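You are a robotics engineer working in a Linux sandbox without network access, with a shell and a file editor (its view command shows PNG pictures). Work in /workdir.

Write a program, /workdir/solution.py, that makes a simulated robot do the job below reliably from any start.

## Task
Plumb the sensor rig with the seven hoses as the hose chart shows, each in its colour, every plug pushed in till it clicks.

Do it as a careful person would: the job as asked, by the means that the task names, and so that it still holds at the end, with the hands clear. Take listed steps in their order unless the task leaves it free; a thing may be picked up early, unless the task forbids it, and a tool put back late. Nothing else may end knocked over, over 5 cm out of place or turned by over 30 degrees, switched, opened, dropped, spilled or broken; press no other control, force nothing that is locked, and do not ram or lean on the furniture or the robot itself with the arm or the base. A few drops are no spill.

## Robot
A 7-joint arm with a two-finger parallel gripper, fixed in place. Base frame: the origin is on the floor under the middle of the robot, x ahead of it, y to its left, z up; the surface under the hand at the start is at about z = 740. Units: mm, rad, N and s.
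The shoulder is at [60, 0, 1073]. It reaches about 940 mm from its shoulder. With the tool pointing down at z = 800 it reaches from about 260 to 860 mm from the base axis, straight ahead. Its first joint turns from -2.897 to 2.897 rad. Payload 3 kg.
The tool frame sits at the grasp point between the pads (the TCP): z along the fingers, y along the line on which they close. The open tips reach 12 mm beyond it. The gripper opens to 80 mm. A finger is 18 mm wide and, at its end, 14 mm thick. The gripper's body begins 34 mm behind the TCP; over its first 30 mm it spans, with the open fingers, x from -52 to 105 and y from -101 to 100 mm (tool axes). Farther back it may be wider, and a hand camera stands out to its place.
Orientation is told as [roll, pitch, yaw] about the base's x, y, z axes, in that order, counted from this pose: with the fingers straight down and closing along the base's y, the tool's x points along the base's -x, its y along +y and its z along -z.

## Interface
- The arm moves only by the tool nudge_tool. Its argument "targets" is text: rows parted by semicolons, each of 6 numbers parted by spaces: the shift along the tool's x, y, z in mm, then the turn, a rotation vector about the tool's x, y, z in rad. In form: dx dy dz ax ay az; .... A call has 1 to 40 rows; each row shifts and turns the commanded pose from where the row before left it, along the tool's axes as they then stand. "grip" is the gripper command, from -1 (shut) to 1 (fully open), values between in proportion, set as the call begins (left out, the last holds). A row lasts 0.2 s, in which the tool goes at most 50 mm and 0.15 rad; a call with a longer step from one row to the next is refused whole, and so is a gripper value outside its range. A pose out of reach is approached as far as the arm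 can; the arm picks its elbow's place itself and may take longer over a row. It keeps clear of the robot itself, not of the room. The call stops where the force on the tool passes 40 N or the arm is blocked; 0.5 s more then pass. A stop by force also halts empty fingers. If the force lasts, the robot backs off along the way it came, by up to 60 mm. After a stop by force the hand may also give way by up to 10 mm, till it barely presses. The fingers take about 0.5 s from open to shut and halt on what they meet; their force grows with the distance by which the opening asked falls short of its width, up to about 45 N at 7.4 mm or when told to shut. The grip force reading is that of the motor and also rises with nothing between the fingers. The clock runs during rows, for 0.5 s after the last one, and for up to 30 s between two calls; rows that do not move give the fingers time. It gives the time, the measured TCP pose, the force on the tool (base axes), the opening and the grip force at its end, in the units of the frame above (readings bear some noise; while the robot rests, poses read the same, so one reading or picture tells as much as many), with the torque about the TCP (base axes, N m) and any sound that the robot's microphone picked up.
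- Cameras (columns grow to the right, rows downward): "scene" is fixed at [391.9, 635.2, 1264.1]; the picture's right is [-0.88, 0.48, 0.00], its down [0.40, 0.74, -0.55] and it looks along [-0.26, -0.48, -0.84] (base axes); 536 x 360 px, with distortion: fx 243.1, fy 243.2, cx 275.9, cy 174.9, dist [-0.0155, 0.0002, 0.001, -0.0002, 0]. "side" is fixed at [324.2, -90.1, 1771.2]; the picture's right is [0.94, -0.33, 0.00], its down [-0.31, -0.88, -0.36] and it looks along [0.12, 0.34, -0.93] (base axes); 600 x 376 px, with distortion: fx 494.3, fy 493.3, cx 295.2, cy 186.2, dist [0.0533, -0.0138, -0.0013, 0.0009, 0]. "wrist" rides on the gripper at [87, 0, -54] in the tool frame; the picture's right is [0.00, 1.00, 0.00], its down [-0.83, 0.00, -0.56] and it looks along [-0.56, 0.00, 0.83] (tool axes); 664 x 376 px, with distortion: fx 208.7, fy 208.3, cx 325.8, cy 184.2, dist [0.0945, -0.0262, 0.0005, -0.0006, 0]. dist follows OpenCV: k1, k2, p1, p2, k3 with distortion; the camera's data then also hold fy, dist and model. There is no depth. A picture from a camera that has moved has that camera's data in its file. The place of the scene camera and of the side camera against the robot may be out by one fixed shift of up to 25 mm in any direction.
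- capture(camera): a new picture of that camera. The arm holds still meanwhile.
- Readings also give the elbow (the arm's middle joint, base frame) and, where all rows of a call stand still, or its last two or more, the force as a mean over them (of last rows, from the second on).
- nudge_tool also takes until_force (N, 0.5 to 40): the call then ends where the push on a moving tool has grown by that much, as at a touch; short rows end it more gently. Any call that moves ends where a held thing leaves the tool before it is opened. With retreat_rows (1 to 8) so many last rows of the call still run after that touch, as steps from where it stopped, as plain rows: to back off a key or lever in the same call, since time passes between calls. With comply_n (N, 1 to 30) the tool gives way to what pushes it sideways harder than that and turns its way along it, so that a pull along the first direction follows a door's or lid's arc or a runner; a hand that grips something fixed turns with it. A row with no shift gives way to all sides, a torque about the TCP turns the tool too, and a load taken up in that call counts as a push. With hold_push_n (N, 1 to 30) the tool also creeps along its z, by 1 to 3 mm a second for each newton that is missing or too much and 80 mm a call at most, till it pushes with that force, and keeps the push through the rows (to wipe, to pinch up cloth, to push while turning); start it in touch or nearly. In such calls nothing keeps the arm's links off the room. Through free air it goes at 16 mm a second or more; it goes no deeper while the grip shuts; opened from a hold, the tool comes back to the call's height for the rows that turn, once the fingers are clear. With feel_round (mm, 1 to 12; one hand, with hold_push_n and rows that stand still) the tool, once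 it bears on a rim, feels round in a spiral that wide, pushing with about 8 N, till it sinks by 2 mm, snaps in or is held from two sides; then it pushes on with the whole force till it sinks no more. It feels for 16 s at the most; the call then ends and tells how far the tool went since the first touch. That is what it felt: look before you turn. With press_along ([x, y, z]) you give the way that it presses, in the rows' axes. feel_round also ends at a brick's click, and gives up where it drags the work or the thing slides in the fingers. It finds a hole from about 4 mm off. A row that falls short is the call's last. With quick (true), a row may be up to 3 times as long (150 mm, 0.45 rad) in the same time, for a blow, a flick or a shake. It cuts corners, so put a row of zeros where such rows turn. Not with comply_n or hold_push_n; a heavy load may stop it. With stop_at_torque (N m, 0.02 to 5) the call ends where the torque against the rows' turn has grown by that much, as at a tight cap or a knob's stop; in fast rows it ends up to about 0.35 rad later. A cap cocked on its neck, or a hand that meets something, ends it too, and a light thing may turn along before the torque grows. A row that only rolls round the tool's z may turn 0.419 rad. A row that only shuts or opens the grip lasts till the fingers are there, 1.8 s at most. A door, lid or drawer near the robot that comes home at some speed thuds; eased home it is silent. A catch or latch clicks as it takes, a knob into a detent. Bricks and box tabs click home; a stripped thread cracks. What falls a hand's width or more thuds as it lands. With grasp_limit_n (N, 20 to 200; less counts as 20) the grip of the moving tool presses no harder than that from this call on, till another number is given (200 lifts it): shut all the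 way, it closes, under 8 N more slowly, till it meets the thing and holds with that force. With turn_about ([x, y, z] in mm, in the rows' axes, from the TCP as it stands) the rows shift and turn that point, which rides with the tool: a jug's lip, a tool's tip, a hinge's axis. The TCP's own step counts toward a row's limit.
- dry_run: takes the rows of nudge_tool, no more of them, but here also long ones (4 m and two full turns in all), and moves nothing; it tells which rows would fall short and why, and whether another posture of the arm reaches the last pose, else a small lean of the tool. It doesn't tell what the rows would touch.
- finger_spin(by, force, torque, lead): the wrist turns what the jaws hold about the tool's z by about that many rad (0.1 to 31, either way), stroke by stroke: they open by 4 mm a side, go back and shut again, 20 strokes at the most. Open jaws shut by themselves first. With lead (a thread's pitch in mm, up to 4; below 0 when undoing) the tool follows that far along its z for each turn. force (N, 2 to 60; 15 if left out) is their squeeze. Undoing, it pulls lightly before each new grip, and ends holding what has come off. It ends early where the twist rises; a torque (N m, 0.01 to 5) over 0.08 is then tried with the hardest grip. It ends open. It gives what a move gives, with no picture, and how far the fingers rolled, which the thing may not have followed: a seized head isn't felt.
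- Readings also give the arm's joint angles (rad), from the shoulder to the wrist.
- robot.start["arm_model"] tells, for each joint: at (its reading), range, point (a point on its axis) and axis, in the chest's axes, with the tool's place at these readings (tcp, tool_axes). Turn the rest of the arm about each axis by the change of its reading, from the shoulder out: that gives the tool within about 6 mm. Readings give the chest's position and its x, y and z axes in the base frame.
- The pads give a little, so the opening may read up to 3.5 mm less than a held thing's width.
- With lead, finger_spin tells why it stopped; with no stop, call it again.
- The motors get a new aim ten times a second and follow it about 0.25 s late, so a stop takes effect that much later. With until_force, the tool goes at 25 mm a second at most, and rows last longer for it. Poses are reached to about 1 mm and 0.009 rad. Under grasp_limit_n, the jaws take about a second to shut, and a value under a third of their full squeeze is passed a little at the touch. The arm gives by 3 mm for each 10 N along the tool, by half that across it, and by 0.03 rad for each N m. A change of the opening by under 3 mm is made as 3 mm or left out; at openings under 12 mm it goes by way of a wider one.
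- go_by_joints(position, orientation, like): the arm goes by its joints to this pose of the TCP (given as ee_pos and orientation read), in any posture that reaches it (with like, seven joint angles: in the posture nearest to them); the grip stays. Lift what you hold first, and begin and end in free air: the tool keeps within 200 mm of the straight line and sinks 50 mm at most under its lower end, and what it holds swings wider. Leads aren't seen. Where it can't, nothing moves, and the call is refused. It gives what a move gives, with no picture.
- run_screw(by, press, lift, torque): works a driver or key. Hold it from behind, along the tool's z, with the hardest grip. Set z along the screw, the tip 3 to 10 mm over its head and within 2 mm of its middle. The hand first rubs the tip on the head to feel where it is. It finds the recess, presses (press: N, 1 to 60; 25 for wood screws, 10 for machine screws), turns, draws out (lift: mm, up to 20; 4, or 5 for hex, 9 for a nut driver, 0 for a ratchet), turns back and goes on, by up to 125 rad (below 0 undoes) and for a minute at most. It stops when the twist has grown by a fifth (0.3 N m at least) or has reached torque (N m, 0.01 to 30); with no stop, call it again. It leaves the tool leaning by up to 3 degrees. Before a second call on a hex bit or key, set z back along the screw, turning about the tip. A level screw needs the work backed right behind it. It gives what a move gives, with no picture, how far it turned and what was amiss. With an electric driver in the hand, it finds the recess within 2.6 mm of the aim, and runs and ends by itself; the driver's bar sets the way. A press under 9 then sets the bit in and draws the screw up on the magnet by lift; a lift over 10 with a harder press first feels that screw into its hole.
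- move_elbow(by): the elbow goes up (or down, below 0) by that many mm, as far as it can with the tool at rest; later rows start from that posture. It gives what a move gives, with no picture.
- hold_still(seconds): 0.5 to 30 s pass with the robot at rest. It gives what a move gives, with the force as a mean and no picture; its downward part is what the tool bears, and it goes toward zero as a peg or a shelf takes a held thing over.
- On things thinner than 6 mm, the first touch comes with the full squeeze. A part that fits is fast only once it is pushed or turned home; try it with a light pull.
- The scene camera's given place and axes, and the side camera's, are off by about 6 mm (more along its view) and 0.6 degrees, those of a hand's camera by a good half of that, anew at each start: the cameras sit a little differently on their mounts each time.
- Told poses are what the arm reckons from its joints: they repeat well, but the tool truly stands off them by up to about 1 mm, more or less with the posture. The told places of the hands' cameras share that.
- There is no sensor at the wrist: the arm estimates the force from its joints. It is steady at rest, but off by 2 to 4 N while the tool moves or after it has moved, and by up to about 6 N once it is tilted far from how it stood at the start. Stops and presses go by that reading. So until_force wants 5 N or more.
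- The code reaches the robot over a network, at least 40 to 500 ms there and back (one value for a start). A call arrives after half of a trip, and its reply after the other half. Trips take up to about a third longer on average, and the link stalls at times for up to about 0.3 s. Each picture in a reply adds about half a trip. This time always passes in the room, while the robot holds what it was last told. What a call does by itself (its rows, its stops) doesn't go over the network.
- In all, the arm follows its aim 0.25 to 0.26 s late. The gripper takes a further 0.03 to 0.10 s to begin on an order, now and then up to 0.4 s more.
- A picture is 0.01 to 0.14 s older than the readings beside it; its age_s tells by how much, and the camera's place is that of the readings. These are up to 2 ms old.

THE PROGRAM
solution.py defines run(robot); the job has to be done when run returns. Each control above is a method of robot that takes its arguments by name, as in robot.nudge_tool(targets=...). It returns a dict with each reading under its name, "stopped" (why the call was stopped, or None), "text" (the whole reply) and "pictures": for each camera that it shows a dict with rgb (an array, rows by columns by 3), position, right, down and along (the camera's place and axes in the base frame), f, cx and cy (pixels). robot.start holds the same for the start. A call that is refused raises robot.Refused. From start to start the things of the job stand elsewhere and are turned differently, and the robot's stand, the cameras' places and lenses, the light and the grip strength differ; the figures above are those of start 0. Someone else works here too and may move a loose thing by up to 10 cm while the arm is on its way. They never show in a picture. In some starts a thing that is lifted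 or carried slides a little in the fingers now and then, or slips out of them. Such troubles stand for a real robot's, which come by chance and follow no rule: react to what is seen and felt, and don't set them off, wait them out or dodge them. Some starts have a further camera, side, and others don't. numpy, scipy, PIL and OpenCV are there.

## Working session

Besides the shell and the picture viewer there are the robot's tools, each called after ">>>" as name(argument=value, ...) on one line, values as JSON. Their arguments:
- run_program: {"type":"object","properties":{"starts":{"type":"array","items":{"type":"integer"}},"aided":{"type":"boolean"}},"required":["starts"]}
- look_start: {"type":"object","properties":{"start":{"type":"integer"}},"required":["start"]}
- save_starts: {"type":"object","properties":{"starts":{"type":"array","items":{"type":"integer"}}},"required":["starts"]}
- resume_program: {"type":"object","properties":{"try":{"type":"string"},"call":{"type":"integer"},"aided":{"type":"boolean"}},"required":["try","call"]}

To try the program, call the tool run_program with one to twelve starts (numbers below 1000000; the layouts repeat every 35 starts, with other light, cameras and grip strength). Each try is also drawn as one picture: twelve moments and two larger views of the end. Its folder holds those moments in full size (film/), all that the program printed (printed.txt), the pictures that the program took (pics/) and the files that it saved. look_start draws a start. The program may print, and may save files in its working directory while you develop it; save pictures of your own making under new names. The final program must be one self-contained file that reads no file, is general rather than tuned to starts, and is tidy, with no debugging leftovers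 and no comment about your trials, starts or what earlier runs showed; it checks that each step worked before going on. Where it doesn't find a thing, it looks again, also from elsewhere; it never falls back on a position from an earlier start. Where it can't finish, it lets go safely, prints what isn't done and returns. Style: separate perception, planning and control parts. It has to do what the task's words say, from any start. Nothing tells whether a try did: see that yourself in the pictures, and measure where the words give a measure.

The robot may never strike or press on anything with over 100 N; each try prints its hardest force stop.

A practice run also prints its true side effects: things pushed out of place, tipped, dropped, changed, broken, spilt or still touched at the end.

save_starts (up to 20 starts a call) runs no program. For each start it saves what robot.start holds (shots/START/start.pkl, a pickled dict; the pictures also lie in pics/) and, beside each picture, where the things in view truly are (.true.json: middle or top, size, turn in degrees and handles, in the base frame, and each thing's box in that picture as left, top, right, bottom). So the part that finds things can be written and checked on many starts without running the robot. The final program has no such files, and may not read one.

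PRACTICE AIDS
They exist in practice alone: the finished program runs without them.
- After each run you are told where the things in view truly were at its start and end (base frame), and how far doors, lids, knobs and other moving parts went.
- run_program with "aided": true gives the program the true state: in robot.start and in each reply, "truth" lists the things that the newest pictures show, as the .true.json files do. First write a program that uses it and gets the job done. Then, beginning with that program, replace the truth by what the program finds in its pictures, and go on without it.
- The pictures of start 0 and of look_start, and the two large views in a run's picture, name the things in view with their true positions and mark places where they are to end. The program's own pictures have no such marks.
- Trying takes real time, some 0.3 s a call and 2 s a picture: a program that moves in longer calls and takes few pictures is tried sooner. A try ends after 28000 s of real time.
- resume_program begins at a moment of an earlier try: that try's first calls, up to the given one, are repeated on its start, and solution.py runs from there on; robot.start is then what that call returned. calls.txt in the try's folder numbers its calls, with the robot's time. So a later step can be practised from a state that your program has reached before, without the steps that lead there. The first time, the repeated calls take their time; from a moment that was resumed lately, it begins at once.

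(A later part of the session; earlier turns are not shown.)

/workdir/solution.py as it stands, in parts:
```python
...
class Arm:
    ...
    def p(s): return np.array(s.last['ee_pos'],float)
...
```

View /workdir/view/a.png

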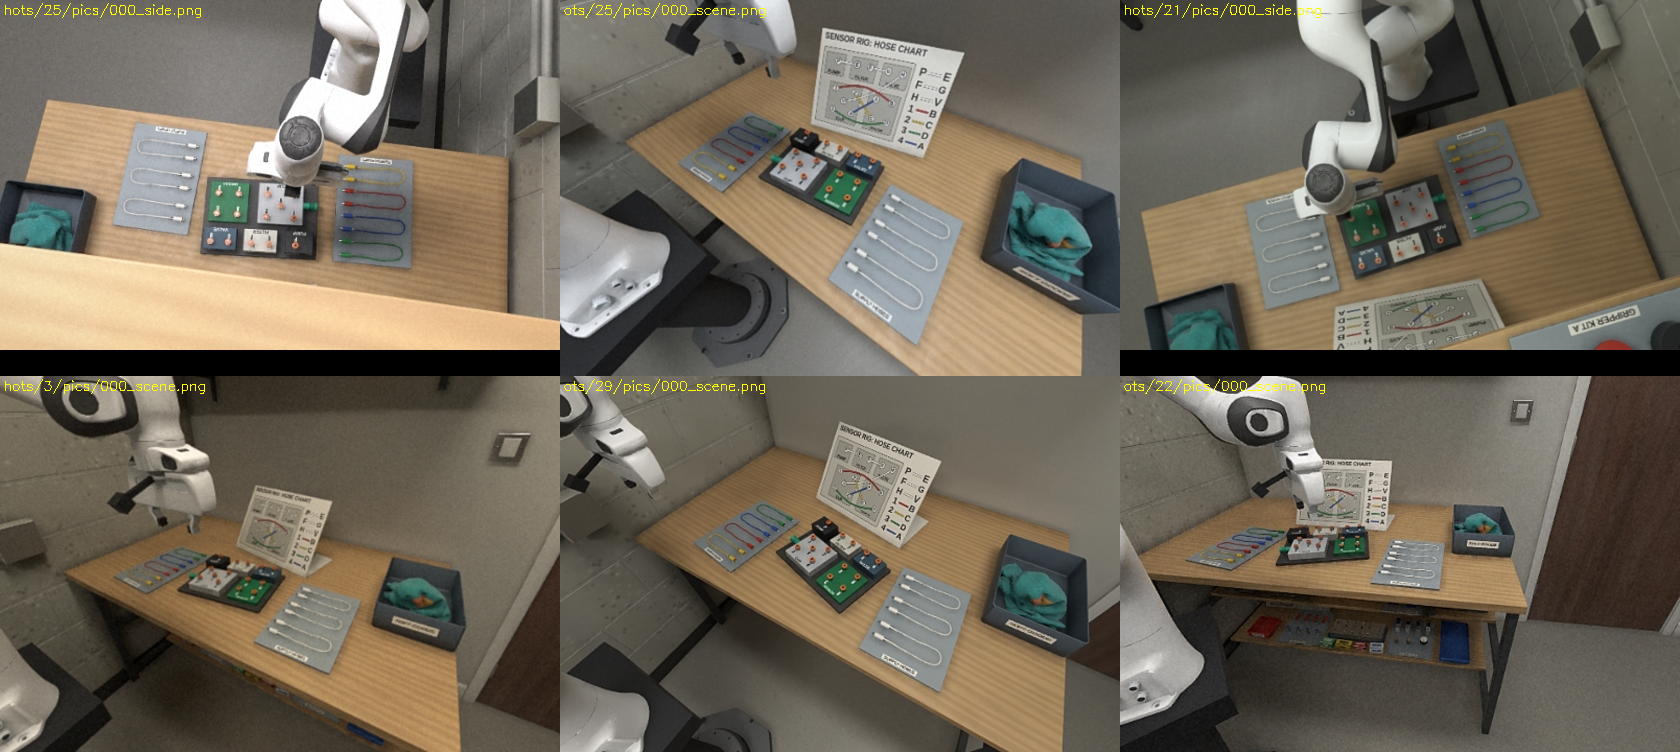

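```bash
mkdir -p /workdir/src && cd /workdir/src && cat > a_head.py <<'EOF'
"""Plumb the sensor rig with the seven hoses of the hose chart.

A lying plug is taken by its barrel with the hand leaning back over the hose. At its port the
slanted tip is slid over the rim until it drops into the hole; the hand goes on, which swings the
plug upright between the pads, and then pushes it home. The far end of the hose is laid out on a
free spot beside the rig, from where it is plugged in the same way.

Units are mm, rad and N, in the robot's base frame unless a name says otherwise.
"""
import itertools
from dataclasses import dataclass, replace

import cv2
import numpy as np
from scipy.optimize import least_squares, minimize
from scipy.spatial import ConvexHull
from scipy.spatial.transform import Rotation

# ======================================================================================
# The job and the shapes of its parts
# ======================================================================================

CHART = (("white", "HV"), ("white", "FG"), ("white", "PE"),
         ("red", "1B"), ("yellow", "2C"), ("blue", "4A"), ("green", "3D"))

# The rig's frame: x to its back, y to its left, z up, with the origin on the bench under port V.
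PORTS = {"1": (32, 38, 56.6), "2": (32, -38, 56.6), "3": (-32, 38, 56.6), "4": (-32, -38, 56.6),
         "V": (0, 0, 56.6), "A": (28, -119.3, 46.3), "B": (28, -175.4, 46.3),
         "C": (-30, -119.3, 46.3), "D": (-30, -175.4, 46.3), "P": (107.6, 46, 70.4),
         "E": (107.6, -26, 60.4), "F": (107.6, -74, 60.4), "G": (107.6, -136.2, 60.4),
         "H": (107.6, -184.3, 60.4)}
# Boxes of the rig as x from, x to, y from, y to, top.
BLOCKS = ((-81, 140, -217, 106, 12), (-65, 54, -62, 62, 40), (-65, 51, -200, -94, 30),
          (70, 127, -205, -115, 44), (70, 127, -93, -7, 44), (69, 128, 16, 92, 54),
          (-21, 5, 62, 106, 41))
BENCH_Z = 740.0
MAT = 8.0

UP = np.array([0.0, 0.0, 1.0])
deg = np.radians


# ======================================================================================
# Geometry
# ======================================================================================

def unit(vector):
    return np.asarray(vector, float) / np.linalg.norm(vector)


def level(heading):
    """The level unit vector with this heading."""
    return np.array([np.cos(heading), np.sin(heading), 0.0])


def heading_of(vector):
    return np.arctan2(vector[1], vector[0])


def wrap(angle):
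    return (angle + np.pi) % (2 * np.pi) - np.pi


def tool_axes(heading, tilt):
    """The tool's axes with the camera's side towards `heading` and lowered by `tilt`."""
    ahead = level(heading)
    x = ahead * np.cos(tilt) - UP * np.sin(tilt)
    z = -UP * np.cos(tilt) - ahead * np.sin(tilt)
    return np.column_stack([x, np.cross(z, x), z])


@dataclass
class Pose:
    """A pose of the tool whose fingers close along a level line."""
    position: np.ndarray
    heading: float
    tilt: float

    @property
    def axes(self):
        return tool_axes(self.heading, self.tilt)

    def shifted(self, shift):
        return replace(self, position=self.position + shift)

    def at_height(self, z):
        return self.shifted(UP * (z - self.position[2]))

    @staticmethod
    def placing(point_in_tool, point, heading, tilt):
        """The pose that brings a point of the tool to a point of the room."""
        return Pose(point - tool_axes(heading, tilt) @ point_in_tool, heading, tilt)


@dataclass
class Rig:
    origin: np.ndarray
    yaw: float

    @property
    def axes(self):
        return Rotation.from_euler("z", self.yaw).as_matrix()

    def to_base(self, points):
        return np.asarray(points, float) @ self.axes.T + self.origin

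    def to_rig(self, points):
        return (np.asarray(points, float) - self.origin) @ self.axes

    def port(self, name):
        return self.to_base(PORTS[name])


EOF
cat > b_see.py <<'EOF'
# ======================================================================================
# Perception
# ======================================================================================

class View:
    """A picture with its camera. `error` is the camera's shift and turn on its mount."""

    def __init__(self, picture, error=np.zeros(6)):
        self.picture = picture
        self.rgb = picture["rgb"]
        u, _, vt = np.linalg.svd(np.column_stack([picture[k] for k in ("right", "down", "along")]))
        self.told_axes = u @ vt
        self.focal = np.array([picture["f"], picture.get("fy", picture["f"])])
        self.middle = np.array([picture["cx"], picture["cy"]])
        self.lens = picture.get("dist", [0.0] * 5)
        self.correct(error)

    def correct(self, error):
        self.position = np.array(self.picture["position"], float) + self.told_axes @ error[:3]
        self.axes = self.told_axes @ Rotation.from_rotvec(error[3:]).as_matrix()

    def project(self, points):
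        """Pixels of points (..., 3); what lies behind the camera lands far outside the picture."""
        local = (points - self.position) @ self.axes
        depth = np.maximum(local[..., 2], 1.0)
        x, y = local[..., 0] / depth, local[..., 1] / depth
        r2 = x * x + y * y
        k1, k2, p1, p2, k3 = self.lens[:5]
        gain = 1 + r2 * (k1 + r2 * (k2 + r2 * k3))
        pixels = np.stack([x * gain + 2 * p1 * x * y + p2 * (r2 + 2 * x * x),
                           y * gain + 2 * p2 * x * y + p1 * (r2 + 2 * y * y)], -1)
        pixels = pixels * self.focal + self.middle
        pixels[r2 > 3.3] = -1000.0
        return pixels

    def shows(self, points, border=0):
        pixels = self.project(points)
        size = np.array(self.rgb.shape[1::-1])
        return np.all((pixels >= border) & (pixels <= size - 1 - border), axis=-1)

    def sample(self, image, points, outside=0.0):
        """Values of an image of this view at the pixels of points (..., 3)."""
        pixels = self.project(points).astype(np.float32)
        rows = pixels.reshape(-1, pixels.shape[-2], 2)
        values = cv2.remap(image, rows, None, cv2.INTER_LINEAR, borderValue=outside)
        return values.reshape(pixels.shape[:-1] + image.shape[2:])


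def level_grid(centre, half_x, half_y, step):
    """Points (rows along y, columns along x, 3) of a level rectangle."""
    x, y = np.meshgrid(np.arange(-half_x, half_x + step / 2, step),
                       np.arange(-half_y, half_y + step / 2, step))
    return np.stack([x, y, np.zeros_like(x)], -1) + centre


def find_rig(view):
    """Search a view for the pattern of the orange port caps; gives (caps matched, rig)."""
    step, pad = 3.0, 80
    red, green, blue = np.moveaxis(view.rgb.astype(np.float32), -1, 0)
    orange = np.minimum(red - green, 2.5 * (green - blue) + 10).clip(0) / (red + green + blue + 40)
    grid = level_grid(np.array([540.0, 0.0, BENCH_Z]), 450, 750, step)
    caps = {}
    for height in {port[2] for port in PORTS.values()}:
        seen = cv2.GaussianBlur(view.sample(orange, grid + UP * height), (0, 0), 1.3)
        spots = cv2.GaussianBlur(cv2.morphologyEx(seen, cv2.MORPH_TOPHAT, np.ones((9, 9))), (0, 0), 1)
        caps[height] = np.pad(((spots - 0.01) / 0.05).clip(0, 1), pad)
    rows, columns = grid.shape[:2]
    best = (0.0, None)
    for yaw in deg(np.arange(-180, 180, 2.0)):
        votes = np.zeros((rows, columns), np.float32)
        for x, y, height in Rig(np.zeros(3), yaw).to_base(list(PORTS.values())):
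            row, column = round(y / step) + pad, round(x / step) + pad
            votes += caps[round(height, 1)][row:row + rows, column:column + columns]
        _, score, _, (column, row) = cv2.minMaxLoc(cv2.GaussianBlur(votes, (0, 0), 1))
        if score > best[0]:
            best = (score, Rig(grid[row, column], yaw))
    return best


def match_port(view, guess, reach):
    """Find an empty port's ring within `reach` of a guess; gives (likeness, place on its level)."""
    step, half = 0.4, 6.4
    if not view.shows(guess[None], 8)[0]:
        return 0.0, guess
    radius = np.linalg.norm(level_grid(np.zeros(3), half, half, step), axis=-1)
    ring = cv2.GaussianBlur((radius > 3.2).astype(np.float32), (0, 0), 1.3)
    warmth = view.rgb[..., 0].astype(np.float32) - view.rgb[..., 2]
    patch = view.sample(warmth, level_grid(guess, reach + half, reach + half, step))
    scores = cv2.matchTemplate(patch, ring, cv2.TM_CCOEFF_NORMED, mask=(radius < 6.2).astype(np.float32))
    scores = np.nan_to_num(scores, posinf=0, neginf=0)
    _, score, _, (column, row) = cv2.minMaxLoc(scores)
    if min(row, column) == 0 or max(row, column) == len(scores) - 1:
        return 0.0, guess

    def peak(before, after):
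        return 0.5 * (before - after) / min(before - 2 * score + after, -1e-6)

    x = column + peak(scores[row, column - 1], scores[row, column + 1])
    y = row + peak(scores[row - 1, column], scores[row + 1, column])
    return score, guess + np.array([x * step - reach, y * step - reach, 0.0])


def fit_rig(views, rig, error, free_camera, names=tuple(PORTS)):
    """Refine the rig's pose, and the camera's mounting if free, from the empty ports in the views.

    Gives (rig, camera error, number of sightings that agree).
    """
    values = np.r_[rig.origin, rig.yaw, error]
    first = values.copy()
    slack = np.r_[30, 30, 4, 0.2, 8, 8, 8, 0.02, 0.02, 0.02]
    if not free_camera:
        slack[2], slack[4:] = 0.01, slack[4:] * 1e-4
    agreeing = 0
    for reach in (16.0, 6.0, 4.0):
        sightings = []
        for view in views:
            view.correct(values[4:])
            found = {name: match_port(view, Rig(values[:3], values[3]).port(name), reach) for name in names}
            found = {name: place for name, (score, place) in found.items() if score > 0.75}
            if found:
                pixels = view.project(np.array(list(found.values())))
                sightings.append((view, np.array([PORTS[name] for name in found]), pixels))
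        if not sightings:
            return rig, error, 0

        def misfit(scaled):
            trial = first + scaled * slack
            misses = []
            for view, ports, pixels in sightings:
                view.correct(trial[4:])
                misses.append((view.project(Rig(trial[:3], trial[3]).to_base(ports)) - pixels).ravel())
            return np.r_[np.concatenate(misses), 0.4 * scaled]

        result = least_squares(misfit, (values - first) / slack, loss="soft_l1", f_scale=0.5)
        values = first + result.x * slack
        agreeing = int(np.sum(np.linalg.norm(result.fun[:-10].reshape(-1, 2), axis=1) < 1.5))
    return Rig(values[:3], values[3]), values[4:], agreeing


EOF
cat > d_arm.py <<'EOF'
# ======================================================================================
# Control
# ======================================================================================

class Trouble(Exception):
    """A step that did not work out."""


class Arm:
    """The robot's controls in terms of poses."""

    def __init__(self, robot):
        self.robot = robot
        self.reading = robot.start
        self.camera_error = np.zeros(6)

    @property
    def axes(self):
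        return Rotation.from_euler("xyz", self.reading["orientation"]).as_matrix() @ np.diag([-1.0, 1.0, -1.0])

    @property
    def pose(self):
        axes = self.axes
        return Pose(np.array(self.reading["ee_pos"], float),
                    np.arctan2(axes[0, 1], -axes[1, 1]), np.arctan2(-axes[2, 0], -axes[2, 2]))

    @property
    def force(self):
        return np.array(self.reading.get("mean force") or self.reading["force"], float)

    @staticmethod
    def _unwound(pose):
        """The heading counted so that turning between two of them avoids the wrist's stop."""
        middle = heading_of(pose.position) + deg(225)
        return middle + wrap(pose.heading - middle)

    def _rows(self, poses, step, turn):
        """Rows that lead through the poses in steps of at most `step` and `turn`."""
        rows, last, position, axes = [], self.pose, self.pose.position, self.axes
        for pose in poses:
            start, end = (np.r_[p.position, self._unwound(p), p.tilt] for p in (last, pose))
            change = end - start
            count = int(max(1, np.ceil(np.linalg.norm(change[:3]) / step), np.ceil(np.linalg.norm(change[3:]) / turn)))
            for stage in start + np.outer(np.arange(1, count + 1) / count, change):
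                next_axes = tool_axes(*stage[3:])
                rows.append(np.r_[axes.T @ (stage[:3] - position), Rotation.from_matrix(axes.T @ next_axes).as_rotvec()])
                position, axes = stage[:3], next_axes
            last = pose
        return rows

    @staticmethod
    def _text(rows):
        return "; ".join(" ".join("%.5f" % value for value in row) for row in rows)

    def _send(self, rows, **options):
        """Run rows; tells whether all of them ran."""
        for first in range(0, len(rows), 40):
            self.reading = self.robot.nudge_tool(targets=self._text(rows[first:first + 40]), **options)
            if self.reading["stopped"]:
                return False
        return True

    def move(self, *poses, speed=200.0, **options):
        return self._send(self._rows(poses, speed * 0.2, 0.13), **options)

    def shift(self, *shifts, rest=0, **options):
        """Shift the commanded pose by one vector a row, then stand still for `rest` rows."""
        rows = [np.r_[self.axes.T @ shift, 0, 0, 0] for shift in shifts] + [np.zeros(6)] * rest
        return self._send(rows, **options)

    def grip(self, opening, **options):
        self.shift(rest=1, grip=opening / 40 - 1, **options)

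    def look(self):
        return View(self.robot.capture(camera="wrist")["pictures"]["wrist"], self.camera_error)


EOF
cat > x_collect.py <<'EOF'
import pickle, time
CAMERA=np.array([87.,0,-54]); ALONG=np.array([-0.56,0,0.83])
def viewing(point,heading,tilt,distance): return Pose.placing(CAMERA+ALONG*distance,point,heading,tilt)
def run(robot):
    arm=Arm(robot); t=time.process_time()
    found=[find_rig(View(p)) for p in robot.start['pictures'].values()]
    print([(round(s,1),r.origin,round(np.degrees(r.yaw))) for s,r in found],time.process_time()-t)
    rig=max(found,key=lambda f:f[0])[1]
    mid=rig.to_base((20,-65,55)); views=[]; log={}
    for h,t,d in ((100,-30,270),(180,-10,230),(265,10,260),(265,-35,230)):
        pose=viewing(mid,rig.yaw+deg(h),deg(t),d)
        if h==100:
            r=robot.dry_run(targets=arm._text(arm._rows([pose],400,1.5))); print({k:v for k,v in r.items()})
            r=robot.dry_run(targets=arm._text(arm._rows([pose,pose.shifted(np.array([500,0,0]))],200,1.5))); print({k:v for k,v in r.items()})
            arm.move(pose.at_height(max(arm.pose.position[2],1000)),grip=-0.3)
        arm.move(pose); print(pose.position.round(),(arm.pose.position-pose.position).round(1),arm.reading['joint angles'],arm.reading['time_s'])
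        views.append(arm.look())
    t=time.process_time()
    rig,e,n=fit_rig(views,rig,np.zeros(6),True); print(rig,e.round(4),n,time.process_time()-t); arm.camera_error=e
    log['rig']=(rig.origin,rig.yaw); log['e']=e; log['cal']=[v.picture for v in views]; log['mats']=[]
    for l,h in ((190,265),(-330,180)):
        for f,hh,t in ((-40,h,-20),(70,h,-34)):
            pose=viewing(rig.to_base((f,l,14)),rig.yaw+deg(hh),deg(t),300); arm.move(pose); log['mats'].append(arm.look().picture)
            print(pose.position.round(),(arm.pose.position-pose.position).round(1),arm.reading['stopped'])
    log['truth']=arm.reading.get('truth')
    pickle.dump(log,open('log.pkl','wb'))
    pose=viewing(rig.to_base((0,-100,14)),rig.yaw+deg(250),deg(0),300); arm.move(pose); cmd=arm.pose.position
    for d in ((0,0,-20),(0,0,0),(0,0,-10),(0,0.5,0),(0,0.5,0),(0,0.5,0),(0,-0.5,0),(0,-0.5,0),(0,0,-5),(10,0,0),(0,0,0),(0,0,30)):
        arm.shift(np.array(d,float)); cmd=cmd+d; print(d,(arm.pose.position-cmd).round(1),arm.force)
EOF
cat a_head.py b_see.py d_arm.py x_collect.py > ../solution.py
```

```text
(no output)
```

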